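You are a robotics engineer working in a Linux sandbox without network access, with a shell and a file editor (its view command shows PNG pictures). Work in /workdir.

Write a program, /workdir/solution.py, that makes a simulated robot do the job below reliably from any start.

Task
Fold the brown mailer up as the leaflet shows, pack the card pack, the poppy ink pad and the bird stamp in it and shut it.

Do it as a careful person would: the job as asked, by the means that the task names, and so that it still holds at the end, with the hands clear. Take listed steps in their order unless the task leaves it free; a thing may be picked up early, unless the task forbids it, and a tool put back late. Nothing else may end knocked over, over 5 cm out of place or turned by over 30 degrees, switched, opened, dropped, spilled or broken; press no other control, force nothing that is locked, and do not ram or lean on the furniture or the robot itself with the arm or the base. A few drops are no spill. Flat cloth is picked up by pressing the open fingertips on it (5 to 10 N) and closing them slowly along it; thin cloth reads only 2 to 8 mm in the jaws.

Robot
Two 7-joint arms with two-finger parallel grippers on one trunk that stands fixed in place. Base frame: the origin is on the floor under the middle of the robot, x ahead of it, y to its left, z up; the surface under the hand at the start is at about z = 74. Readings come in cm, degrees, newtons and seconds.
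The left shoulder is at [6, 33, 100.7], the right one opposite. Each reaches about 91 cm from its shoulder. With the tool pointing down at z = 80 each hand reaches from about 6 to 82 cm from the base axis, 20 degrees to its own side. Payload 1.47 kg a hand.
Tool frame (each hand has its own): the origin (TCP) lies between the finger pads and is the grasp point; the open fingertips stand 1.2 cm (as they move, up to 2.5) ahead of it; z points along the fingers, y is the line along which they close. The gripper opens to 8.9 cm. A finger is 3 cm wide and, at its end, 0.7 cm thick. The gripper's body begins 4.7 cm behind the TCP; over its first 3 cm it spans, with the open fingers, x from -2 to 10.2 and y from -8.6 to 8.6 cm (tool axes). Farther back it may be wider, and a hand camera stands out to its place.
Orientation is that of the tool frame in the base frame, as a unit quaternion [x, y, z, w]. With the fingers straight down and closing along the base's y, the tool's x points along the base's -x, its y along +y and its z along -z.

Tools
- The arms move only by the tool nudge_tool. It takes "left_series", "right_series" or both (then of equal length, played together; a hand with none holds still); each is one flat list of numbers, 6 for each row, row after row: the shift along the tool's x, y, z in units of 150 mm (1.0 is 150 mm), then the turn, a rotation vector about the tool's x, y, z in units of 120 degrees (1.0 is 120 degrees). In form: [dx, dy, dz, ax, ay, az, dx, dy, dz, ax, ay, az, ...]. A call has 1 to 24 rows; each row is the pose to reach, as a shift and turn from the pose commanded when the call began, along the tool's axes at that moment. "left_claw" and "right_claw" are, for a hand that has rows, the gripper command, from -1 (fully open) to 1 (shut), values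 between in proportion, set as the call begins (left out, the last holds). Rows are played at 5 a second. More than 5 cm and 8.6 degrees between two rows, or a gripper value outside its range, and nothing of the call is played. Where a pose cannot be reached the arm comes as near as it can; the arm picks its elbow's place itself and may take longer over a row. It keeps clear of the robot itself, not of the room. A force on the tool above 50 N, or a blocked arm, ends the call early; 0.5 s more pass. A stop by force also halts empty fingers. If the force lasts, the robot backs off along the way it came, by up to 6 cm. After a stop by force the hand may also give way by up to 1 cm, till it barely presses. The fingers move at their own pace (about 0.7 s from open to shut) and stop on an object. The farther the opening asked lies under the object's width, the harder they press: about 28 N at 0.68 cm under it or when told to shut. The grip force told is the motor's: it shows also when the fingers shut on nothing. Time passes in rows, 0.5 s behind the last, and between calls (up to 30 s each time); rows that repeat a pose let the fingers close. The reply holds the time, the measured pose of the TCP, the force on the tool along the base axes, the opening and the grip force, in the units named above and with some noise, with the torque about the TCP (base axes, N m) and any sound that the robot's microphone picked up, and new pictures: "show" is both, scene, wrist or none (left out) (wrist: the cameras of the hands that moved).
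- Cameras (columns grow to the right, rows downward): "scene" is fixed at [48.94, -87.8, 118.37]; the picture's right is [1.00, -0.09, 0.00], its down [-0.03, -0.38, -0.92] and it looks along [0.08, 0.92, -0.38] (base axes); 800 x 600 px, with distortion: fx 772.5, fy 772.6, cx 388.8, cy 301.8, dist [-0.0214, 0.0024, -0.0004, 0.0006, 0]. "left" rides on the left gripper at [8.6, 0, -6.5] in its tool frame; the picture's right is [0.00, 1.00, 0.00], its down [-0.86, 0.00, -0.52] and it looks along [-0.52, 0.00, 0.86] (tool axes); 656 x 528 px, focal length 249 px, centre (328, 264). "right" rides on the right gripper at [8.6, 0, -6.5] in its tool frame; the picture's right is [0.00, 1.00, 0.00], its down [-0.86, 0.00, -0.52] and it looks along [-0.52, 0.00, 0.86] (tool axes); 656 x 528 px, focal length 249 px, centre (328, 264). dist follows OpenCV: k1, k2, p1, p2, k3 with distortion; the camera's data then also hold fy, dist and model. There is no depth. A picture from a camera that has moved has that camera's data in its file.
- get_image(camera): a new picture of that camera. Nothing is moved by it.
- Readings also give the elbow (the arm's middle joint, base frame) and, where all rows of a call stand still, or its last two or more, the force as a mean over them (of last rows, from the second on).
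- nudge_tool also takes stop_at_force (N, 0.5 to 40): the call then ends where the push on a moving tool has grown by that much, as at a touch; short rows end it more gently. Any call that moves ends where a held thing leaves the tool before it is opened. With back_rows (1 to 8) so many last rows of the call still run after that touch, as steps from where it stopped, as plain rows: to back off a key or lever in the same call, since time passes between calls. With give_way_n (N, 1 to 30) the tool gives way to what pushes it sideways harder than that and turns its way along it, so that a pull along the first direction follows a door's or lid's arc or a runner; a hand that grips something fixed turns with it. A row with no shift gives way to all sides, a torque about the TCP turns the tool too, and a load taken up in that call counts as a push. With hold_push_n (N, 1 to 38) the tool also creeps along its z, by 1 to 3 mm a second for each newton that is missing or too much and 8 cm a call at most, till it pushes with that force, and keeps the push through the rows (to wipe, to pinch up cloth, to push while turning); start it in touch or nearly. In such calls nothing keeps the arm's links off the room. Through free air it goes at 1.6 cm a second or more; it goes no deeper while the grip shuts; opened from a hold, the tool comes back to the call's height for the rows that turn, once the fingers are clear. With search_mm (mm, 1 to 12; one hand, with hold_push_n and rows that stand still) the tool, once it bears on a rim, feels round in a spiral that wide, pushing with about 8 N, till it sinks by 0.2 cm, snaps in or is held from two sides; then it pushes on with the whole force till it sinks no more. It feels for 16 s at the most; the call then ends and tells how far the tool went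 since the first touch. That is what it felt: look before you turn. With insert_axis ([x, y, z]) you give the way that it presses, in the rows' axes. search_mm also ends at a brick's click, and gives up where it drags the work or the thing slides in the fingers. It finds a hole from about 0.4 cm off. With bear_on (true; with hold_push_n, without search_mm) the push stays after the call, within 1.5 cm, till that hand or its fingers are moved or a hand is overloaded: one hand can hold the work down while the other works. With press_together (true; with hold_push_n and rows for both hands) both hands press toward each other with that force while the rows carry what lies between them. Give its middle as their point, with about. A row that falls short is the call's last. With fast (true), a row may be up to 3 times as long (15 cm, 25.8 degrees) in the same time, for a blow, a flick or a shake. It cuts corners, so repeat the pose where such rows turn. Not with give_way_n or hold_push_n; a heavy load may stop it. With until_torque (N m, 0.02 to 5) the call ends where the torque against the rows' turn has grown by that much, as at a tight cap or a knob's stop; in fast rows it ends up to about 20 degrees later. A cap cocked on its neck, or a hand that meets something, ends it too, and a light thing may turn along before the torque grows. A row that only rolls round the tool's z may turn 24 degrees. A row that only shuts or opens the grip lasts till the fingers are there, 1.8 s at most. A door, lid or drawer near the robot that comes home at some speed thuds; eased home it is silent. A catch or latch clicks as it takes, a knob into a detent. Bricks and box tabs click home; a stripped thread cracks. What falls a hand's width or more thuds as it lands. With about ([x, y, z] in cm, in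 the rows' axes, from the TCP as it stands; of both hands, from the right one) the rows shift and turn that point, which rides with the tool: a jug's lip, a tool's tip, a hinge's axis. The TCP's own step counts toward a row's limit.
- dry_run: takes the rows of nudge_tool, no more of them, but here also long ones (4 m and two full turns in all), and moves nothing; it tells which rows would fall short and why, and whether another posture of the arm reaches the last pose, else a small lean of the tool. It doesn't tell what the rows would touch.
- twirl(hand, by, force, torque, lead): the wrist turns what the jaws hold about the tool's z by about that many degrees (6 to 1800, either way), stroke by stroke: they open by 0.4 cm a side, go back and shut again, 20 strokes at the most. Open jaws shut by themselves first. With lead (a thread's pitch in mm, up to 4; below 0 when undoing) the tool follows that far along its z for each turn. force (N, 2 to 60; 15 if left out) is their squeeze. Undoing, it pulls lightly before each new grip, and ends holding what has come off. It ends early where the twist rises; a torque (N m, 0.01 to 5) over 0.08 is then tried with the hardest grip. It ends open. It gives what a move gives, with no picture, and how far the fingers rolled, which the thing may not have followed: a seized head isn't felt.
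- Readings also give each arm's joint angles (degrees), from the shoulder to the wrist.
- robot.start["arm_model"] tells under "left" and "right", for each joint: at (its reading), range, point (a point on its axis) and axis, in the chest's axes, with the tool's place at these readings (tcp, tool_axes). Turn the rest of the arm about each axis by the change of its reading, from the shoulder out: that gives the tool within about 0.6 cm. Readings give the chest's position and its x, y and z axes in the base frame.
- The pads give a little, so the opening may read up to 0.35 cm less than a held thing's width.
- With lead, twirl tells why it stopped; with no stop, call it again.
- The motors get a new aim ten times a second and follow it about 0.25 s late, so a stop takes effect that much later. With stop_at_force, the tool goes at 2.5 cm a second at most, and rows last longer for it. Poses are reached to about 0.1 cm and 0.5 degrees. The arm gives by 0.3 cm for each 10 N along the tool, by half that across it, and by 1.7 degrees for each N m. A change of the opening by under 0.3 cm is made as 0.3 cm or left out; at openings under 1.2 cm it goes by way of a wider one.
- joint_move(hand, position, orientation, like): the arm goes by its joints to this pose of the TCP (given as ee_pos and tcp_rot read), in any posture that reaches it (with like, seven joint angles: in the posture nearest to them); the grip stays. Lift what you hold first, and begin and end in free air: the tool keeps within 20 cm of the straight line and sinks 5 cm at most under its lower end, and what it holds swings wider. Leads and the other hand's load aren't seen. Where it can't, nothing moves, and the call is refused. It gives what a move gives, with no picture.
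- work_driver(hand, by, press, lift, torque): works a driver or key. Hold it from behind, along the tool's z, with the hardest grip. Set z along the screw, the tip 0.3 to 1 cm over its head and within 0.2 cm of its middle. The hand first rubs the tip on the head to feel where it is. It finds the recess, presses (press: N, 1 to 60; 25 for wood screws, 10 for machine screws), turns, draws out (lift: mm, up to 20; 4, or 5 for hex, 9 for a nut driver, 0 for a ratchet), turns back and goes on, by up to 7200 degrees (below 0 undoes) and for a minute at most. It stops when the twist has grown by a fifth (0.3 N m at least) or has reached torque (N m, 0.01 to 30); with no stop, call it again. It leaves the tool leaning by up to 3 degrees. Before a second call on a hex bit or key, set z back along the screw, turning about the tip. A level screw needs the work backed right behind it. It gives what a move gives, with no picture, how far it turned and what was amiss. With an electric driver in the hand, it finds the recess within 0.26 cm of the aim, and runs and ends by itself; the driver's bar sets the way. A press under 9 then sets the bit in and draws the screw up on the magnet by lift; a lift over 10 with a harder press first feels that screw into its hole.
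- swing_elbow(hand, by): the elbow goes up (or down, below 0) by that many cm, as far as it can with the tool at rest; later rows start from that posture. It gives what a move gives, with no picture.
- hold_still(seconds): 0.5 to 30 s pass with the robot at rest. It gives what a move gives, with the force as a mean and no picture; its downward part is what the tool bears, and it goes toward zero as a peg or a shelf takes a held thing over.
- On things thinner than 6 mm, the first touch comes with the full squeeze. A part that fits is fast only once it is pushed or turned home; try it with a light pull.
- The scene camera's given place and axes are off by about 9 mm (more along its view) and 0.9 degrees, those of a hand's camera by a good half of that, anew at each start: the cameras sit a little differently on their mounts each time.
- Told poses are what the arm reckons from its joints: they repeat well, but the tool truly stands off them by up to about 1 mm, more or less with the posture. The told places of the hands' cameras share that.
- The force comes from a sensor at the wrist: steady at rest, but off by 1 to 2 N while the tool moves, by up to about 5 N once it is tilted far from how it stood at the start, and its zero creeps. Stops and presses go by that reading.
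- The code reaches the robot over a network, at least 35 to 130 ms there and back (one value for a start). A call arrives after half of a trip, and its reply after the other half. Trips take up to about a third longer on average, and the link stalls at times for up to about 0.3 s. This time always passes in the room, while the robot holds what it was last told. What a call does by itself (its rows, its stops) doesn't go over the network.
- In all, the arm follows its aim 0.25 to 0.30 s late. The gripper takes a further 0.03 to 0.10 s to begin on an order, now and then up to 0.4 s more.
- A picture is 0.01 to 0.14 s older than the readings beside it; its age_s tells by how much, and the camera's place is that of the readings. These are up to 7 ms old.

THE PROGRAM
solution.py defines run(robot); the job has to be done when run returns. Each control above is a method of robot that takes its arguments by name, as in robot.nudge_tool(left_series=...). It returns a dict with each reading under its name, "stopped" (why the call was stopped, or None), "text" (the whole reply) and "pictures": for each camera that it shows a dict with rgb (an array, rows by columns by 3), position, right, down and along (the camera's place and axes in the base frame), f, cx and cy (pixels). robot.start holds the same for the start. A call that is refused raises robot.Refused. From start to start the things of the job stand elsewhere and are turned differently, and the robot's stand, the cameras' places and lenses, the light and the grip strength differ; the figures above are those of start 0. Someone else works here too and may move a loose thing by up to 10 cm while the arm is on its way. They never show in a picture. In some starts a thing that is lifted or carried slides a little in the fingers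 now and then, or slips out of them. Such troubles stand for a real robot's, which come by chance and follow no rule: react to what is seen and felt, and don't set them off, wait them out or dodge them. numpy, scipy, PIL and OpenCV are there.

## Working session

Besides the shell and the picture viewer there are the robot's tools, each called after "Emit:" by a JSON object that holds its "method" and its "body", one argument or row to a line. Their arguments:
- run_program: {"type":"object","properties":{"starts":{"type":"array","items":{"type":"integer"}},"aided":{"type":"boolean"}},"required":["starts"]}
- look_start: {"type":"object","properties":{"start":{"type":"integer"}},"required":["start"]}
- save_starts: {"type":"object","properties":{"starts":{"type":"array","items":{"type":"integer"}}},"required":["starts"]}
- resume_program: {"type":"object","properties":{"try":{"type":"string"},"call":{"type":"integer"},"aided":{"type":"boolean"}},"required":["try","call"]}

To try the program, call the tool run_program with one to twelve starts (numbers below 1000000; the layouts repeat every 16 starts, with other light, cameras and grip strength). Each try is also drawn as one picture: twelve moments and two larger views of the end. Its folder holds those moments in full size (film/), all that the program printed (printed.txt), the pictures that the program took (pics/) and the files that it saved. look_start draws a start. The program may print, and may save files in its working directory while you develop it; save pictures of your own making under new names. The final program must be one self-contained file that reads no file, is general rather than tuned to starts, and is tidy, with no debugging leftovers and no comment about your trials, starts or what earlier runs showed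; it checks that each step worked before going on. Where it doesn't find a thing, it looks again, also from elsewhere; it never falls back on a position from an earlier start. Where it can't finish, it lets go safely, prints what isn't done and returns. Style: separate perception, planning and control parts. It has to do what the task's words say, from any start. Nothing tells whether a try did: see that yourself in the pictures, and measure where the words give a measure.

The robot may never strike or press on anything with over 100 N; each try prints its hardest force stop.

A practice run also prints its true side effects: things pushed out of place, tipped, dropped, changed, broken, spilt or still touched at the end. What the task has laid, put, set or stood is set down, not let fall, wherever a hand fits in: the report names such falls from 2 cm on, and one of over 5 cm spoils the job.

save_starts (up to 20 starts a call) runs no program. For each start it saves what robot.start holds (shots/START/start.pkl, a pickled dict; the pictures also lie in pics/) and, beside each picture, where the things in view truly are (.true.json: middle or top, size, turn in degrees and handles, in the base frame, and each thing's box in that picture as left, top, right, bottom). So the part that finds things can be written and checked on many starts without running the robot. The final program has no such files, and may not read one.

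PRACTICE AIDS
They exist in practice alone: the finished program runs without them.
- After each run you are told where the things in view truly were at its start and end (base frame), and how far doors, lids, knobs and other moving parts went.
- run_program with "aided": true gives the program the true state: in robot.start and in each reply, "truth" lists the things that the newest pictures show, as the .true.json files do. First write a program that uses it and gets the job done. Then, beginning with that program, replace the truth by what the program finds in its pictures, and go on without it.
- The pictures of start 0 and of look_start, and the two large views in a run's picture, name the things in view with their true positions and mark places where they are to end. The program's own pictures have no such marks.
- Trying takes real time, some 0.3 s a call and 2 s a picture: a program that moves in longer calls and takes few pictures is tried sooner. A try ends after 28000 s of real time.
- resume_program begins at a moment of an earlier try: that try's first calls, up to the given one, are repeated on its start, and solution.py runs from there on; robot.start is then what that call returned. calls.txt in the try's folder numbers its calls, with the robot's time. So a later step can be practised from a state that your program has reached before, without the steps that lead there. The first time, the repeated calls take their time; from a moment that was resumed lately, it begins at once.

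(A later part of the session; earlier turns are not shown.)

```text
truly, parts that move: brown mailer front wall turns from 90 (shut) to 0 (open) degrees: 0 at the start, 0 to 0 on the way, 0 at the end; brown mailer right front ear turns from 90 (shut) to 0 (open) degrees: -0 at the start, -0 to -0 on the way, 0 at the end; brown mailer right outer wall turns from 90 (shut) to 0 (open) degrees: 0 at the start, 0 to 0 on the way, -0 at the end; brown mailer right wall top turns from 90 (shut) to 0 (open) degrees: 0 at the start, 0 to 0.1 on the way, 0.1 at the end; brown mailer back wall turns from 90 (shut) to 0 (open) degrees: -0 at the start, -0 to -0 on the way, -0 at the end; brown mailer left front ear turns from 90 (shut) to 0 (open) degrees: -0 at the start, -0 to -0 on the way, 0 at the end; brown mailer right back ear turns from 90 (shut) to 0 (open) degrees: 0 at the start, 0 to 0 on the way, 0 at the end; brown mailer left outer wall turns from 90 (shut) to 0 (open) degrees: 0 at the start, 0 to 0 on the way, 0 at the end

start 5: the program ran to its end; ended at 32 s after 25 calls; force stops 0; side effects: none; picture: runs/041_start5/film.png
truly, at the start (base frame, cm): brown mailer middle [53.1, 24.2, 74.1], turned -118.0 degrees; card pack middle [55.2, -7.7, 75.2], turned 17.0 degrees; brown mailer inside top [53.5, 24.0, 74.3], turned -118.0 degrees; poppy ink pad middle [57.4, -16.4, 75.2], turned 10.0 degrees; bird stamp middle [59.5, -24.7, 75.3], turned 20.0 degrees; brown mailer front wall middle [44.5, 28.7, 74.1], turned to 0.0 degrees (shut 90.0, open 0.0); brown mailer right front ear middle [38.8, 17.8, 74.1], turned to -0.0 degrees (shut 90.0, open 0.0); brown mailer left front ear middle [50.3, 39.5, 74.1], turned to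 -0.0 degrees (shut 90.0, open 0.0); brown mailer right outer wall middle [46.8, 12.2, 74.1], turned to 0.0 degrees (shut 90.0, open 0.0); brown mailer left outer wall middle [59.4, 36.1, 74.1], turned to 0.0 degrees (shut 90.0, open 0.0); brown mailer back wall middle [61.8, 19.6, 74.1], turned to -0.0 degrees (shut 90.0, open 0.0); order tray middle [57.3, -15.9, 74.6], turned 14.0 degrees; brown mailer right wall top middle [44.9, 8.7, 74.1], turned to 0.0 degrees (shut 90.0, open 0.0); brown mailer left wall top middle [61.3, 39.6, 74.1], turned to 0.0 degrees (shut 90.0, open 0.0); brown mailer right back ear middle [55.9, 8.8, 74.1], turned to 0.0 degrees (shut 90.0, open 0.0); brown mailer left back ear middle [67.4, 30.5, 74.1], turned to 0.0 degrees (shut 90.0, open 0.0)
truly, at the end (base frame, cm): brown mailer middle [48.2, 25.1, 74.2], turned -98.0 degrees; card pack middle [55.2, -7.7, 75.2], turned 17.0 degrees; brown mailer inside top [48.6, 25.0, 74.3], turned -98.0 degrees; poppy ink pad middle [57.4, -16.4, 75.2], turned 10.0 degrees; bird stamp middle [59.5, -24.7, 75.3], turned 20.0 degrees; brown mailer left wall top middle [50.5, 42.4, 74.2], turned to 0.2 degrees (shut 90.0, open 0.0); brown mailer right wall top middle [45.8, 7.7, 74.2], turned to 0.1 degrees (shut 90.0, open 0.0); brown mailer left inner wall middle [51.1, 46.3, 74.2], turned to 0.1 degrees (shut 90.0, open 0.0); brown mailer right inner wall middle [45.3, 3.8, 74.2], turned to 0.0 degrees (shut 90.0, open 0.0); brown mailer left outer wall middle [50.0, 38.4, 74.1], turned to -0.0 degrees (shut 90.0, open 0.0); brown mailer right outer wall middle [46.4, 11.7, 74.1], turned to -0.0 degrees (shut 90.0, open 0.0); brown mailer right back ear middle [56.1, 11.6, 74.2], turned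 to 0.0 degrees (shut 90.0, open 0.0); brown mailer left front ear middle [40.3, 38.5, 74.2], turned to 0.0 degrees (shut 90.0, open 0.0); brown mailer left back ear middle [59.4, 35.9, 74.2], turned to 0.0 degrees (shut 90.0, open 0.0); brown mailer right front ear middle [36.9, 14.2, 74.2], turned to 0.0 degrees (shut 90.0, open 0.0); brown mailer right lid wing middle [65.9, 11.1, 74.2], turned to 0.0 degrees (shut 90.0, open 0.0)
truly, parts that move: brown mailer front wall turns from 90 (shut) to 0 (open) degrees: 0 at the start, 0 to 0 on the way, 0 at the end; brown mailer right front ear turns from 90 (shut) to 0 (open) degrees: -0 at the start, -0 to -0 on the way, 0 at the end; brown mailer left front ear turns from 90 (shut) to 0 (open) degrees: -0 at the start, -0 to -0 on the way, 0 at the end; brown mailer right outer wall turns from 90 (shut) to 0 (open) degrees: 0 at the start, 0 to 0 on the way, -0 at the end; brown mailer left outer wall turns from 90 (shut) to 0 (open) degrees: 0 at the start, 0 to 0 on the way, -0 at the end; brown mailer back wall turns from 90 (shut) to 0 (open) degrees: -0 at the start, -0 to -0 on the way, -0 at the end; brown mailer right wall top turns from 90 (shut) to 0 (open) degrees: 0 at the start, 0 to 0.1 on the way, 0.1 at the end; brown mailer left wall top turns from 90 (shut) to 0 (open) degrees: 0 at the start, 0 to 0.2 on the way, 0.2 at the end

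start 6: the program ran to its end; ended at 33 s after 25 calls; force stops 0; side effects: none; picture: runs/041_start6/film.png
truly, at the start (base frame, cm): brown mailer middle [57.8, 17.0, 74.1], turned -55.0 degrees; card pack middle [59.9, -20.9, 75.2], turned 56.0 degrees; brown mailer inside top [58.1, 17.3, 74.3], turned -55.0 degrees; poppy ink pad middle [67.1, -26.3, 75.2], turned 49.0 degrees; bird stamp middle [74.0, -31.4, 75.3], turned 59.0 degrees; brown mailer left front ear middle [42.9, 21.5, 74.1], turned to -0.0 degrees (shut 90.0, open 0.0); brown mailer front wall middle [49.8, 11.4, 74.1], turned to 0.0 degrees (shut 90.0, open 0.0); brown mailer left outer wall middle [50.1, 28.1, 74.1], turned to -0.0 degrees (shut 90.0, open 0.0); brown mailer left wall top middle [47.8, 31.3, 74.1], turned to 0.0 degrees (shut 90.0, open 0.0); brown mailer left inner wall middle [45.5, 34.6, 74.1], turned to 0.0 degrees (shut 90.0, open 0.0); brown mailer right front ear middle [56.9, 1.4, 74.1], turned to -0.0 degrees (shut 90.0, open 0.0); brown mailer left back ear middle [58.7, 32.6, 74.1], turned to 0.0 degrees (shut 90.0, open 0.0); brown mailer back wall middle [65.9, 22.7, 74.1], turned to -0.0 degrees (shut 90.0, open 0.0); brown mailer right outer wall middle [65.6, 6.0, 74.1], turned to 0.0 degrees (shut 90.0, open 0.0); order tray middle [66.7, -26.0, 74.6], turned 53.0 degrees; brown mailer right wall top middle [67.9, 2.7, 74.1], turned to 0.0 degrees (shut 90.0, open 0.0)
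truly, at the end (base frame, cm): brown mailer middle [52.5, 24.7, 74.2], turned -84.0 degrees; card pack middle [59.9, -20.9, 75.2], turned 56.0 degrees; brown mailer inside top [52.9, 24.7, 74.3], turned -84.0 degrees; poppy ink pad middle [67.1, -26.3, 75.2], turned 49.0 degrees; bird stamp middle [74.0, -31.4, 75.3], turned 59.0 degrees; brown mailer right wall top middle [54.2, 7.3, 74.2], turned to 0.1 degrees (shut 90.0, open 0.0); brown mailer left wall top middle [50.8, 42.1, 74.2], turned to 0.1 degrees (shut 90.0, open 0.0); brown mailer right inner wall middle [54.6, 3.4, 74.2], turned to 0.0 degrees (shut 90.0, open 0.0); brown mailer left inner wall middle [50.4, 46.0, 74.2], turned to 0.0 degrees (shut 90.0, open 0.0); brown mailer right outer wall middle [53.8, 11.2, 74.2], turned to 0.0 degrees (shut 90.0, open 0.0); brown mailer left outer wall middle [51.2, 38.1, 74.2], turned to 0.0 degrees (shut 90.0, open 0.0); brown mailer left back ear middle [60.9, 37.8, 74.2], turned to 0.0 degrees (shut 90.0, open 0.0); brown mailer right front ear middle [44.1, 11.5, 74.2], turned to 0.0 degrees (shut 90.0, open 0.0); brown mailer right back ear middle [63.3, 13.4, 74.2], turned to 0.0 degrees (shut 90.0, open 0.0); brown mailer left front ear middle [41.7, 35.9, 74.2], turned to 0.0 degrees (shut 90.0, open 0.0); brown mailer left lid wing middle [70.7, 38.0, 74.2], turned to 0.0 degrees (shut 90.0, open 0.0)
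truly, parts that move: brown mailer left front ear turns from 90 (shut) to 0 (open) degrees: -0 at the start, -0 to -0 on the way, 0 at the end; brown mailer front wall turns from 90 (shut) to 0 (open) degrees: 0 at the start, 0 to 0 on the way, 0 at the end; brown mailer left outer wall turns from 90 (shut) to 0 (open) degrees: -0 at the start, -0 to -0 on the way, 0 at the end; brown mailer left wall top turns from 90 (shut) to 0 (open) degrees: 0 at the start, 0 to 0.1 on the way, 0.1 at the end; brown mailer left inner wall turns from 90 (shut) to 0 (open) degrees: 0 at the start, 0 to 0 on the way, 0 at the end; brown mailer right front ear turns from 90 (shut) to 0 (open) degrees: -0 at the start, -0 to -0 on the way, 0 at the end; brown mailer left back ear turns from 90 (shut) to 0 (open) degrees: 0 at the start, 0 to 0 on the way, 0 at the end; brown mailer back wall turns from 90 (shut) to 0 (open) degrees: -0 at the start, -0 to -0 on the way, -0 at the end

start 8: the program ran to its end; ended at 35 s after 25 calls; force stops 0; side effects: none; picture: runs/041_start8/film.png
truly, at the start (base frame, cm): brown mailer middle [52.7, 9.4, 74.1], turned -123.0 degrees; card pack middle [70.9, -33.6, 75.2], turned -114.0 degrees; brown mailer inside top [53.1, 9.2, 74.3], turned -123.0 degrees; poppy ink pad middle [62.9, -29.6, 75.2], turned -121.0 degrees; bird stamp middle [55.3, -25.8, 75.3], turned -111.0 degrees; brown mailer right front ear middle [38.0, 4.4, 74.1], turned to -0.0 degrees (shut 90.0, open 0.0); brown mailer front wall middle [44.5, 14.7, 74.1], turned to 0.0 degrees (shut 90.0, open 0.0); brown mailer right inner wall middle [41.2, -8.6, 74.1], turned to 0.0 degrees (shut 90.0, open 0.0); brown mailer right outer wall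 middle [45.4, -1.9, 74.1], turned to 0.0 degrees (shut 90.0, open 0.0); brown mailer right wall top middle [43.3, -5.3, 74.1], turned to 0.0 degrees (shut 90.0, open 0.0); brown mailer left front ear middle [51.2, 25.0, 74.1], turned to -0.0 degrees (shut 90.0, open 0.0); brown mailer right back ear middle [54.2, -6.1, 74.1], turned to 0.0 degrees (shut 90.0, open 0.0); order tray middle [63.3, -29.8, 74.6], turned -117.0 degrees; brown mailer left outer wall middle [60.0, 20.8, 74.1], turned to 0.0 degrees (shut 90.0, open 0.0); brown mailer back wall middle [61.0, 4.1, 74.1], turned to -0.0 degrees (shut 90.0, open 0.0); brown mailer right lid wing middle [62.9, -10.7, 74.1], turned to 0.0 degrees (shut 90.0, open 0.0)
truly, at the end (base frame, cm): brown mailer middle [46.9, 24.8, 74.2], turned -94.0 degrees; brown mailer inside top [47.3, 24.8, 74.3], turned -94.0 degrees; brown mailer left wall top middle [48.0, 42.3, 74.2], turned to 0.1 degrees (shut 90.0, open 0.0); brown mailer left inner wall middle [48.3, 46.2, 74.2], turned to 0.1 degrees (shut 90.0, open 0.0); brown mailer right wall top middle [45.8, 7.4, 74.2], turned to 0.1 degrees (shut 90.0, open 0.0); brown mailer right inner wall middle [45.6, 3.5, 74.2], turned to 0.0 degrees (shut 90.0, open 0.0); brown mailer left outer wall middle [47.8, 38.3, 74.2], turned to 0.0 degrees (shut 90.0, open 0.0); brown mailer right outer wall middle [46.1, 11.4, 74.2], turned to -0.0 degrees (shut 90.0, open 0.0); brown mailer right back ear middle [55.8, 12.0, 74.2], turned to 0.1 degrees (shut 90.0, open 0.0); brown mailer left back ear middle [57.4, 36.5, 74.2], turned to 0.0 degrees (shut 90.0, open 0.0); brown mailer left front ear middle [38.1, 37.7, 74.2], turned to 0.0 degrees (shut 90.0, open 0.0); brown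 mailer right front ear middle [36.5, 13.2, 74.2], turned to 0.0 degrees (shut 90.0, open 0.0); brown mailer right lid wing middle [65.6, 12.2, 74.2], turned to 0.0 degrees (shut 90.0, open 0.0); brown mailer back wall middle [56.7, 24.2, 74.2], turned to -0.0 degrees (shut 90.0, open 0.0); brown mailer left lid wing middle [67.1, 35.0, 74.2], turned to 0.0 degrees (shut 90.0, open 0.0); brown mailer front wall middle [37.2, 25.5, 74.2], turned to 0.0 degrees (shut 90.0, open 0.0)
truly, parts that move: brown mailer right front ear turns from 90 (shut) to 0 (open) degrees: -0 at the start, -0 to -0 on the way, 0 at the end; brown mailer front wall turns from 90 (shut) to 0 (open) degrees: 0 at the start, 0 to 0 on the way, 0 at the end; brown mailer right inner wall turns from 90 (shut) to 0 (open) degrees: 0 at the start, 0 to 0 on the way, 0 at the end; brown mailer right outer wall turns from 90 (shut) to 0 (open) degrees: 0 at the start, 0 to 0 on the way, -0 at the end; brown mailer right wall top turns from 90 (shut) to 0 (open) degrees: 0 at the start, 0 to 0.1 on the way, 0.1 at the end; brown mailer left front ear turns from 90 (shut) to 0 (open) degrees: -0 at the start, -0 to -0 on the way, 0 at the end; brown mailer right back ear turns from 90 (shut) to 0 (open) degrees: 0 at the start, 0 to 0.1 on the way, 0.1 at the end; brown mailer left outer wall turns from 90 (shut) to 0 (open) degrees: 0 at the start, 0 to 0 on the way, 0 at the end

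start 9: the program ran to its end; ended at 4 s after 2 calls; force stops 0; side effects: none; picture: runs/041_start9/film.png
truly, at the start (base frame, cm): brown mailer middle [52.7, 21.3, 74.1], turned -100.0 degrees; card pack middle [66.3, -16.9, 75.2], turned 72.0 degrees; brown mailer inside top [53.1, 21.2, 74.3], turned -100.0 degrees; poppy ink pad middle [74.8, -20.1, 75.2], turned 65.0 degrees; bird stamp middle [82.7, -23.1, 75.3], turned 75.0 degrees; brown mailer front wall middle [43.0, 23.0, 74.1], turned to 0.0 degrees (shut 90.0, open 0.0); brown mailer right front ear middle [41.0, 10.9, 74.1], turned to -0.0 degrees (shut 90.0, open 0.0); brown mailer right outer wall middle [50.3, 8.0, 74.1], turned to 0.0 degrees (shut 90.0, open 0.0); brown mailer left front ear middle [45.2, 35.0, 74.1], turned to -0.0 degrees (shut 90.0, open 0.0); brown mailer right wall top middle [49.7, 4.1, 74.1], turned to 0.0 degrees (shut 90.0, open 0.0); brown mailer right inner wall middle [49.0, 0.2, 74.1], turned to 0.0 degrees (shut 90.0, open 0.0); brown mailer left outer wall middle [55.0, 34.6, 74.1], turned to 0.0 degrees (shut 90.0, open 0.0); brown mailer back wall middle [62.3, 19.6, 74.1], turned to -0.0 degrees (shut 90.0, open 0.0); brown mailer right back ear middle [60.1, 7.5, 74.1], turned to 0.0 degrees (shut 90.0, open 0.0); brown mailer left wall top middle [55.7, 38.5, 74.1], turned to 0.0 degrees (shut 90.0, open 0.0); brown mailer left back ear middle [64.3, 31.7, 74.1], turned to 0.0 degrees (shut 90.0, open 0.0)
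truly, at the end (base frame, cm): brown mailer middle [52.7, 21.3, 74.1], turned -100.0 degrees; card pack middle [66.3, -16.9, 75.2], turned 72.0 degrees; brown mailer inside top [53.1, 21.2, 74.3], turned -100.0 degrees; poppy ink pad middle [74.8, -20.1, 75.2], turned 65.0 degrees; bird stamp middle [82.7, -23.1, 75.3], turned 75.0 degrees; brown mailer left outer wall middle [55.0, 34.6, 74.1], turned to 0.0 degrees (shut 90.0, open 0.0); brown mailer left front ear middle [45.2, 35.0, 74.1], turned to -0.0 degrees (shut 90.0, open 0.0); brown mailer front wall middle [43.0, 23.0, 74.1], turned to 0.0 degrees (shut 90.0, open 0.0); brown mailer left wall top middle [55.7, 38.5, 74.1], turned to 0.0 degrees (shut 90.0, open 0.0); brown mailer left back ear middle [64.3, 31.7, 74.1], turned to 0.0 degrees (shut 90.0, open 0.0); brown mailer back wall middle [62.3, 19.6, 74.1], turned to -0.0 degrees (shut 90.0, open 0.0); brown mailer left inner wall middle [56.3, 42.4, 74.1], turned to 0.0 degrees (shut 90.0, open 0.0); brown mailer right front ear middle [41.0, 10.9, 74.1], turned to -0.0 degrees (shut 90.0, open 0.0); brown mailer right outer wall middle [50.3, 8.0, 74.1], turned to 0.0 degrees (shut 90.0, open 0.0); brown mailer right back ear middle [60.1, 7.5, 74.1], turned to 0.0 degrees (shut 90.0, open 0.0); brown mailer left lid wing middle [73.8, 29.2, 74.1], turned to 0.0 degrees (shut 90.0, open 0.0)
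truly, parts that move: brown mailer front wall turns from 90 (shut) to 0 (open) degrees: 0 at the start, 0 to 0 on the way, 0 at the end; brown mailer right front ear turns from 90 (shut) to 0 (open) degrees: -0 at the start, -0 to -0 on the way, -0 at the end; brown mailer right outer wall turns from 90 (shut) to 0 (open) degrees: 0 at the start, 0 to 0 on the way, 0 at the end; brown mailer left front ear turns from 90 (shut) to 0 (open) degrees: -0 at the start, -0 to -0 on the way, -0 at the end; brown mailer right wall top turns from 90 (shut) to 0 (open) degrees: 0 at the start, 0 to 0 on the way, 0 at the end; brown mailer right inner wall turns from 90 (shut) to 0 (open) degrees: 0 at the start, 0 to 0 on the way, 0 at the end; brown mailer left outer wall turns from 90 (shut) to 0 (open) degrees: 0 at the start, 0 to 0 on the way, 0 at the end; brown mailer back wall turns from 90 (shut) to 0 (open) degrees: -0 at the start, -0 to -0 on the way, -0 at the end

start 12: the program ran to its end; ended at 37 s after 25 calls; force stops 0; side effects: none; picture: runs/041_start12/film.png
truly, at the start (base frame, cm): brown mailer middle [57.7, 14.1, 74.1], turned -37.0 degrees; card pack middle [76.6, -16.1, 75.2], turned -26.0 degrees; brown mailer inside top [57.9, 14.4, 74.3], turned -37.0 degrees; poppy ink pad middle [72.2, -23.9, 75.2], turned -33.0 degrees; bird stamp middle [68.0, -31.3, 75.3], turned -23.0 degrees; brown mailer left front ear middle [42.0, 13.9, 74.1], turned to -0.0 degrees (shut 90.0, open 0.0); brown mailer front wall middle [51.7, 6.3, 74.1], turned to 0.0 degrees (shut 90.0, open 0.0); brown mailer left outer wall middle [46.9, 22.3, 74.1], turned to -0.0 degrees (shut 90.0, open 0.0); brown mailer left wall top middle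 [43.8, 24.7, 74.1], turned to 0.0 degrees (shut 90.0, open 0.0); brown mailer left inner wall middle [40.6, 27.1, 74.1], turned to 0.0 degrees (shut 90.0, open 0.0); brown mailer right front ear middle [61.6, -1.0, 74.1], turned to -0.0 degrees (shut 90.0, open 0.0); brown mailer left back ear middle [53.8, 29.2, 74.1], turned to 0.0 degrees (shut 90.0, open 0.0); brown mailer back wall middle [63.6, 21.9, 74.1], turned to -0.0 degrees (shut 90.0, open 0.0); brown mailer right outer wall middle [68.4, 5.9, 74.1], turned to 0.0 degrees (shut 90.0, open 0.0); order tray middle [72.4, -23.5, 74.6], turned -29.0 degrees; brown mailer right wall top middle [71.6, 3.5, 74.1], turned to 0.0 degrees (shut 90.0, open 0.0)
truly, at the end (base frame, cm): brown mailer middle [52.5, 24.7, 74.2], turned -83.0 degrees; card pack middle [76.6, -16.1, 75.2], turned -26.0 degrees; brown mailer inside top [52.9, 24.8, 74.3], turned -83.0 degrees; bird stamp middle [68.0, -31.3, 75.3], turned -23.0 degrees; brown mailer right wall top middle [54.6, 7.4, 74.2], turned to 0.1 degrees (shut 90.0, open 0.0); brown mailer left wall top middle [50.4, 42.1, 74.2], turned to 0.1 degrees (shut 90.0, open 0.0); brown mailer right inner wall middle [55.0, 3.5, 74.2], turned to 0.0 degrees (shut 90.0, open 0.0); brown mailer left inner wall middle [49.9, 46.0, 74.2], turned to 0.0 degrees (shut 90.0, open 0.0); brown mailer right outer wall middle [54.1, 11.3, 74.2], turned to 0.0 degrees (shut 90.0, open 0.0); brown mailer left outer wall middle [50.8, 38.1, 74.1], turned to -0.0 degrees (shut 90.0, open 0.0); brown mailer left back ear middle [60.6, 38.1, 74.2], turned to 0.0 degrees (shut 90.0, open 0.0); brown mailer right front ear middle [44.3, 11.4, 74.2], turned to 0.0 degrees (shut 90.0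, open 0.0); brown mailer right back ear middle [63.5, 13.7, 74.2], turned to 0.0 degrees (shut 90.0, open 0.0); brown mailer left front ear middle [41.4, 35.7, 74.2], turned to 0.0 degrees (shut 90.0, open 0.0); brown mailer left lid wing middle [70.4, 38.4, 74.2], turned to 0.0 degrees (shut 90.0, open 0.0); brown mailer back wall middle [62.2, 25.9, 74.2], turned to -0.0 degrees (shut 90.0, open 0.0)
truly, parts that move: brown mailer left front ear turns from 90 (shut) to 0 (open) degrees: -0 at the start, -0 to -0 on the way, 0 at the end; brown mailer front wall turns from 90 (shut) to 0 (open) degrees: 0 at the start, 0 to 0 on the way, 0 at the end; brown mailer left outer wall turns from 90 (shut) to 0 (open) degrees: -0 at the start, -0 to -0 on the way, -0 at the end; brown mailer left wall top turns from 90 (shut) to 0 (open) degrees: 0 at the start, 0 to 0.1 on the way, 0.1 at the end; brown mailer left inner wall turns from 90 (shut) to 0 (open) degrees: 0 at the start, 0 to 0 on the way, 0 at the end; brown mailer right front ear turns from 90 (shut) to 0 (open) degrees: -0 at the start, -0 to -0 on the way, 0 at the end; brown mailer left back ear turns from 90 (shut) to 0 (open) degrees: 0 at the start, 0 to 0 on the way, 0 at the end; brown mailer back wall turns from 90 (shut) to 0 (open) degrees: -0 at the start, -0 to -0 on the way, -0 at the end

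start 13: the program ran to its end; ended at 31 s after 25 calls; force stops 0; side effects: none; picture: runs/041_start13/film.png
truly, at the start (base frame, cm): brown mailer middle [56.3, 26.2, 74.1], turned -107.0 degrees; card pack middle [78.4, -11.2, 75.2], turned -94.0 degrees; brown mailer inside top [56.7, 26.1, 74.3], turned -107.0 degrees; poppy ink pad middle [69.5, -10.1, 75.2], turned -101.0 degrees; bird stamp middle [61.0, -9.1, 75.3], turned -91.0 degrees; brown mailer left outer wall middle [60.3, 39.2, 74.1], turned to 0.0 degrees (shut 90.0, open 0.0); brown mailer back wall middle [65.7, 23.4, 74.1], turned to -0.0 degrees (shut 90.0, open 0.0); brown mailer left back ear middle [69.2, 35.2, 74.1], turned to 0.0 degrees (shut 90.0, open 0.0); brown mailer front wall middle [47.0, 29.1, 74.1], turned to 0.0 degrees (shut 90.0, open 0.0); brown mailer left wall top middle [61.4, 43.0, 74.1], turned to 0.0 degrees (shut 90.0, open 0.0); brown mailer left front ear middle [50.7, 40.8, 74.1], turned to -0.0 degrees (shut 90.0, open 0.0); brown mailer left inner wall middle [62.6, 46.7, 74.1], turned to 0.0 degrees (shut 90.0, open 0.0); brown mailer right outer wall middle [52.4, 13.3, 74.1], turned to 0.0 degrees (shut 90.0, open 0.0); brown mailer right back ear middle [62.0, 11.7, 74.1], turned to 0.0 degrees (shut 90.0, open 0.0); brown mailer lid middle [74.9, 20.6, 74.1], turned to -0.0 degrees (shut 90.0, open 0.0); brown mailer left lid wing middle [78.3, 31.5, 74.1], turned to 0.0 degrees (shut 90.0, open 0.0)
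truly, at the end (base frame, cm): brown mailer middle [50.5, 25.1, 74.2], turned -93.0 degrees; card pack middle [78.4, -11.2, 75.2], turned -94.0 degrees; brown mailer inside top [50.9, 25.1, 74.3], turned -93.0 degrees; poppy ink pad middle [69.5, -10.1, 75.2], turned -101.0 degrees; bird stamp middle [61.0, -9.1, 75.3], turned -91.0 degrees; brown mailer left wall top middle [51.4, 42.6, 74.2], turned to 0.1 degrees (shut 90.0, open 0.0); brown mailer left inner wall middle [51.6, 46.5, 74.2], turned to 0.0 degrees (shut 90.0, open 0.0); brown mailer right wall top middle [49.6, 7.6, 74.2], turned to 0.1 degrees (shut 90.0, open 0.0); brown mailer left outer wall middle [51.2, 38.6, 74.2], turned to 0.0 degrees (shut 90.0, open 0.0); brown mailer right inner wall middle [49.4, 3.7, 74.2], turned to -0.0 degrees (shut 90.0, open 0.0); brown mailer right outer wall middle [49.8, 11.6, 74.2], turned to -0.0 degrees (shut 90.0, open 0.0); brown mailer right back ear middle [59.5, 12.4, 74.2], turned to 0.0 degrees (shut 90.0, open 0.0); brown mailer left back ear middle [60.8, 36.8, 74.2], turned to 0.0 degrees (shut 90.0, open 0.0); brown mailer left front ear middle [41.5, 37.8, 74.2], turned to 0.0 degrees (shut 90.0, open 0.0); brown mailer right front ear middle [40.2, 13.4, 74.2], turned to 0.0 degrees (shut 90.0, open 0.0); brown mailer right lid wing middle [69.4, 12.7, 74.2], turned to 0.0 degrees (shut 90.0, open 0.0)
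truly, parts that move: brown mailer left outer wall turns from 90 (shut) to 0 (open) degrees: 0 at the start, 0 to 0 on the way, 0 at the end; brown mailer back wall turns from 90 (shut) to 0 (open) degrees: -0 at the start, -0 to -0 on the way, 0 at the end; brown mailer left back ear turns from 90 (shut) to 0 (open) degrees: 0 at the start, 0 to 0 on the way, 0 at the end; brown mailer front wall turns from 90 (shut) to 0 (open) degrees: 0 at the start, 0 to 0 on the way, 0 at the end; brown mailer left wall top turns from 90 (shut) to 0 (open) degrees: 0 at the start, 0 to 0.1 on the way, 0.1 at the end; brown mailer left front ear turns from 90 (shut) to 0 (open) degrees: -0 at the start, -0 to -0 on the way, 0 at the end; brown mailer left inner wall turns from 90 (shut) to 0 (open) degrees: 0 at the start, 0 to 0 on the way, 0 at the end; brown mailer right outer wall turns from 90 (shut) to 0 (open) degrees: 0 at the start, 0 to 0 on the way, -0 at the end

start 14: the program ran to its end; ended at 33 s after 25 calls; force stops 0; side effects: none; picture: runs/041_start14/film.png
truly, at the start (base frame, cm): brown mailer middle [54.1, 18.4, 74.1], turned -78.0 degrees; card pack middle [54.0, -19.1, 75.2], turned 88.0 degrees; brown mailer inside top [54.5, 18.5, 74.3], turned -78.0 degrees; poppy ink pad middle [62.9, -19.8, 75.2], turned 81.0 degrees; bird stamp middle [71.4, -20.5, 75.3], turned 91.0 degrees; brown mailer front wall middle [44.5, 16.4, 74.1], turned to 0.0 degrees (shut 90.0, open 0.0); order tray middle [62.4, -19.8, 74.6], turned 85.0 degrees; brown mailer right front ear middle [47.2, 4.4, 74.1], turned to -0.0 degrees (shut 90.0, open 0.0); brown mailer left front ear middle [42.0, 28.4, 74.1], turned to -0.0 degrees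 (shut 90.0, open 0.0); brown mailer right outer wall middle [56.9, 5.2, 74.1], turned to 0.0 degrees (shut 90.0, open 0.0); brown mailer left outer wall middle [51.2, 31.6, 74.1], turned to 0.0 degrees (shut 90.0, open 0.0); brown mailer right inner wall middle [58.6, -2.5, 74.1], turned to 0.0 degrees (shut 90.0, open 0.0); brown mailer right wall top middle [57.8, 1.3, 74.1], turned to 0.0 degrees (shut 90.0, open 0.0); brown mailer back wall middle [63.7, 20.5, 74.1], turned to -0.0 degrees (shut 90.0, open 0.0); brown mailer left wall top middle [50.4, 35.5, 74.1], turned to 0.0 degrees (shut 90.0, open 0.0); brown mailer right back ear middle [66.1, 8.5, 74.1], turned to 0.0 degrees (shut 90.0, open 0.0)
truly, at the end (base frame, cm): brown mailer middle [48.4, 24.8, 74.2], turned -88.0 degrees; brown mailer inside top [48.8, 24.8, 74.3], turned -88.0 degrees; bird stamp middle [71.4, -20.5, 75.3], turned 91.0 degrees; brown mailer right wall top middle [49.1, 7.3, 74.2], turned to 0.1 degrees (shut 90.0, open 0.0); brown mailer left wall top middle [47.7, 42.2, 74.2], turned to 0.1 degrees (shut 90.0, open 0.0); brown mailer right inner wall middle [49.2, 3.4, 74.2], turned to 0.0 degrees (shut 90.0, open 0.0); brown mailer left inner wall middle [47.5, 46.2, 74.2], turned to 0.0 degrees (shut 90.0, open 0.0); brown mailer right outer wall middle [48.9, 11.3, 74.2], turned to -0.0 degrees (shut 90.0, open 0.0); brown mailer left outer wall middle [47.9, 38.3, 74.2], turned to -0.0 degrees (shut 90.0, open 0.0); brown mailer left back ear middle [57.6, 37.4, 74.2], turned to 0.0 degrees (shut 90.0, open 0.0); brown mailer right back ear middle [58.5, 12.9, 74.2], turned to 0.0 degrees (shut 90.0, open 0.0); brown mailer right front ear middle [39.2, 12.1, 74.2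], turned to 0.0 degrees (shut 90.0, open 0.0); brown mailer left front ear middle [38.2, 36.6, 74.2], turned to 0.0 degrees (shut 90.0, open 0.0); brown mailer left lid wing middle [67.4, 37.0, 74.2], turned to 0.0 degrees (shut 90.0, open 0.0); brown mailer back wall middle [58.2, 25.1, 74.2], turned to -0.0 degrees (shut 90.0, open 0.0); brown mailer right lid wing middle [68.3, 14.1, 74.2], turned to 0.0 degrees (shut 90.0, open 0.0)
truly, parts that move: brown mailer front wall turns from 90 (shut) to 0 (open) degrees: 0 at the start, 0 to 0 on the way, 0 at the end; brown mailer right front ear turns from 90 (shut) to 0 (open) degrees: -0 at the start, -0 to -0 on the way, 0 at the end; brown mailer left front ear turns from 90 (shut) to 0 (open) degrees: -0 at the start, -0 to -0 on the way, 0 at the end; brown mailer right outer wall turns from 90 (shut) to 0 (open) degrees: 0 at the start, 0 to 0 on the way, -0 at the end; brown mailer left outer wall turns from 90 (shut) to 0 (open) degrees: 0 at the start, 0 to 0 on the way, -0 at the end; brown mailer right inner wall turns from 90 (shut) to 0 (open) degrees: 0 at the start, 0 to 0 on the way, 0 at the end; brown mailer right wall top turns from 90 (shut) to 0 (open) degrees: 0 at the start, 0 to 0.1 on the way, 0.1 at the end; brown mailer back wall turns from 90 (shut) to 0 (open) degrees: -0 at the start, -0 to -0 on the way, -0 at the end

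start 20: the program ran to its end; ended at 35 s after 25 calls; force stops 0; side effects: none; picture: runs/041_start20/film.png
truly, at the start (base frame, cm): brown mailer middle [55.2, 17.9, 74.1], turned -58.0 degrees; card pack middle [48.7, -19.3, 75.2], turned 80.0 degrees; brown mailer inside top [55.5, 18.1, 74.3], turned -58.0 degrees; poppy ink pad middle [57.5, -21.4, 75.2], turned 73.0 degrees; bird stamp middle [65.8, -23.4, 75.3], turned 82.0 degrees; brown mailer front wall middle [46.9, 12.7, 74.1], turned to 0.0 degrees (shut 90.0, open 0.0); brown mailer left front ear middle [40.5, 23.2, 74.1], turned to -0.0 degrees (shut 90.0, open 0.0); brown mailer right front ear middle [53.4, 2.4, 74.1], turned to -0.0 degrees (shut 90.0, open 0.0); brown mailer left outer wall middle [48.1, 29.4, 74.1], turned to 0.0 degrees (shut 90.0, open 0.0); brown mailer right outer wall middle [62.3, 6.4, 74.1], turned to 0.0 degrees (shut 90.0, open 0.0); brown mailer back wall middle [63.5, 23.0, 74.1], turned to -0.0 degrees (shut 90.0, open 0.0); brown mailer left wall top middle [46.0, 32.7, 74.1], turned to 0.0 degrees (shut 90.0, open 0.0); brown mailer right wall top middle [64.4, 3.0, 74.1], turned to 0.0 degrees (shut 90.0, open 0.0); order tray middle [57.0, -21.3, 74.6], turned 76.0 degrees; brown mailer left back ear middle [57.0, 33.4, 74.1], turned to 0.0 degrees (shut 90.0, open 0.0); brown mailer right back ear middle [69.8, 12.5, 74.1], turned to 0.0 degrees (shut 90.0, open 0.0)
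truly, at the end (base frame, cm): brown mailer middle [49.8, 24.7, 74.2], turned -85.0 degrees; card pack middle [48.7, -19.3, 75.2], turned 80.0 degrees; brown mailer inside top [50.2, 24.7, 74.3], turned -85.0 degrees; poppy ink pad middle [57.5, -21.4, 75.2], turned 73.0 degrees; bird stamp middle [65.8, -23.4, 75.3], turned 82.0 degrees; brown mailer right wall top middle [51.4, 7.3, 74.2], turned to 0.1 degrees (shut 90.0, open 0.0); brown mailer left wall top middle [48.2, 42.1, 74.2], turned to 0.1 degrees (shut 90.0, open 0.0); brown mailer right inner wall middle [51.7, 3.4, 74.2], turned to 0.0 degrees (shut 90.0, open 0.0); brown mailer left inner wall middle [47.8, 46.0, 74.2], turned to -0.0 degrees (shut 90.0, open 0.0); brown mailer right outer wall middle [51.0, 11.3, 74.2], turned to -0.0 degrees (shut 90.0, open 0.0); brown mailer left outer wall middle [48.6, 38.1, 74.2], turned to -0.0 degrees (shut 90.0, open 0.0); brown mailer left back ear middle [58.3, 37.8, 74.2], turned to 0.0 degrees (shut 90.0, open 0.0); brown mailer right front ear middle [41.3, 11.6, 74.2], turned to 0.0 degrees (shut 90.0, open 0.0); brown mailer right back ear middle [60.5, 13.4, 74.2], turned to 0.0 degrees (shut 90.0, open 0.0); brown mailer left front ear middle [39.0, 36.0, 74.2], turned to 0.0 degrees (shut 90.0, open 0.0); brown mailer left lid wing middle [68.1, 37.9, 74.2], turned to 0.0 degrees (shut 90.0, open 0.0)
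truly, parts that move: brown mailer front wall turns from 90 (shut) to 0 (open) degrees: 0 at the start, 0 to 0 on the way, 0 at the end; brown mailer left front ear turns from 90 (shut) to 0 (open) degrees: -0 at the start, -0 to -0 on the way, 0 at the end; brown mailer right front ear turns from 90 (shut) to 0 (open) degrees: -0 at the start, -0 to -0 on the way, 0 at the end; brown mailer left outer wall turns from 90 (shut) to 0 (open) degrees: 0 at the start, 0 to 0 on the way, -0 at the end; brown mailer right outer wall turns from 90 (shut) to 0 (open) degrees: 0 at the start, 0 to 0 on the way, -0 at the end; brown mailer back wall turns from 90 (shut) to 0 (open) degrees: -0 at the start, -0 to -0 on the way, 0 at the end; brown mailer left wall top turns from 90 (shut) to 0 (open) degrees: 0 at the start, 0 to 0.1 on the way, 0.1 at the end; brown mailer right wall top turns from 90 (shut) to 0 (open) degrees: 0 at the start, 0 to 0.1 on the way, 0.1 at the end

start 26: the program ran to its end; ended at 32 s after 25 calls; force stops 0; side effects: none; picture: runs/041_start26/film.png
truly, at the start (base frame, cm): brown mailer middle [52.3, 16.2, 74.1], turned -114.0 degrees; card pack middle [60.0, -41.3, 75.2], turned -165.0 degrees; brown mailer inside top [52.7, 16.0, 74.3], turned -114.0 degrees; poppy ink pad middle [58.1, -32.5, 75.2], turned -172.0 degrees; bird stamp middle [56.3, -24.2, 75.3], turned -162.0 degrees; brown mailer right front ear middle [38.4, 9.0, 74.1], turned to -0.0 degrees (shut 90.0, open 0.0); brown mailer right outer wall middle [46.7, 3.9, 74.1], turned to 0.0 degrees (shut 90.0, open 0.0); brown mailer right wall top middle [45.1, 0.3, 74.1], turned to 0.0 degrees (shut 90.0, open 0.0); brown mailer right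 inner wall middle [43.5, -3.3, 74.1], turned to 0.0 degrees (shut 90.0, open 0.0); brown mailer front wall middle [43.4, 20.2, 74.1], turned to 0.0 degrees (shut 90.0, open 0.0); brown mailer right back ear middle [56.1, 1.1, 74.1], turned to 0.0 degrees (shut 90.0, open 0.0); order tray middle [58.2, -33.0, 74.6], turned -168.0 degrees; brown mailer back wall middle [61.2, 12.2, 74.1], turned to -0.0 degrees (shut 90.0, open 0.0); brown mailer left front ear middle [48.5, 31.4, 74.1], turned to -0.0 degrees (shut 90.0, open 0.0); brown mailer right lid wing middle [65.3, -2.2, 74.1], turned to 0.0 degrees (shut 90.0, open 0.0); brown mailer left outer wall middle [57.9, 28.5, 74.1], turned to 0.0 degrees (shut 90.0, open 0.0)
truly, at the end (base frame, cm): brown mailer middle [46.7, 24.9, 74.2], turned -94.0 degrees; card pack middle [60.0, -41.3, 75.2], turned -165.0 degrees; brown mailer inside top [47.1, 24.9, 74.3], turned -94.0 degrees; poppy ink pad middle [58.1, -32.5, 75.2], turned -172.0 degrees; bird stamp middle [56.3, -24.2, 75.3], turned -162.0 degrees; brown mailer left wall top middle [47.8, 42.3, 74.2], turned to 0.1 degrees (shut 90.0, open 0.0); brown mailer right wall top middle [45.5, 7.4, 74.2], turned to 0.1 degrees (shut 90.0, open 0.0); brown mailer left inner wall middle [48.0, 46.3, 74.2], turned to 0.0 degrees (shut 90.0, open 0.0); brown mailer right inner wall middle [45.3, 3.5, 74.2], turned to 0.0 degrees (shut 90.0, open 0.0); brown mailer left outer wall middle [47.5, 38.4, 74.1], turned to -0.0 degrees (shut 90.0, open 0.0); brown mailer right outer wall middle [45.8, 11.4, 74.1], turned to -0.0 degrees (shut 90.0, open 0.0); brown mailer right back ear middle [55.5, 12.0, 74.2], turned to 0.0 degrees (shut 90.0, open 0.0); brown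 mailer left back ear middle [57.1, 36.5, 74.2], turned to 0.0 degrees (shut 90.0, open 0.0); brown mailer left front ear middle [37.8, 37.8, 74.2], turned to 0.0 degrees (shut 90.0, open 0.0); brown mailer right front ear middle [36.2, 13.3, 74.2], turned to 0.0 degrees (shut 90.0, open 0.0); brown mailer right lid wing middle [65.3, 12.2, 74.2], turned to 0.0 degrees (shut 90.0, open 0.0)
truly, parts that move: brown mailer right front ear turns from 90 (shut) to 0 (open) degrees: -0 at the start, -0 to -0 on the way, 0 at the end; brown mailer right outer wall turns from 90 (shut) to 0 (open) degrees: 0 at the start, 0 to 0 on the way, -0 at the end; brown mailer right wall top turns from 90 (shut) to 0 (open) degrees: 0 at the start, 0 to 0.1 on the way, 0.1 at the end; brown mailer right inner wall turns from 90 (shut) to 0 (open) degrees: 0 at the start, 0 to 0 on the way, 0 at the end; brown mailer front wall turns from 90 (shut) to 0 (open) degrees: 0 at the start, 0 to 0 on the way, 0 at the end; brown mailer right back ear turns from 90 (shut) to 0 (open) degrees: 0 at the start, 0 to 0 on the way, 0 at the end; brown mailer back wall turns from 90 (shut) to 0 (open) degrees: -0 at the start, -0 to -0 on the way, 0 at the end; brown mailer left front ear turns from 90 (shut) to 0 (open) degrees: -0 at the start, -0 to -0 on the way, 0 at the end
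```

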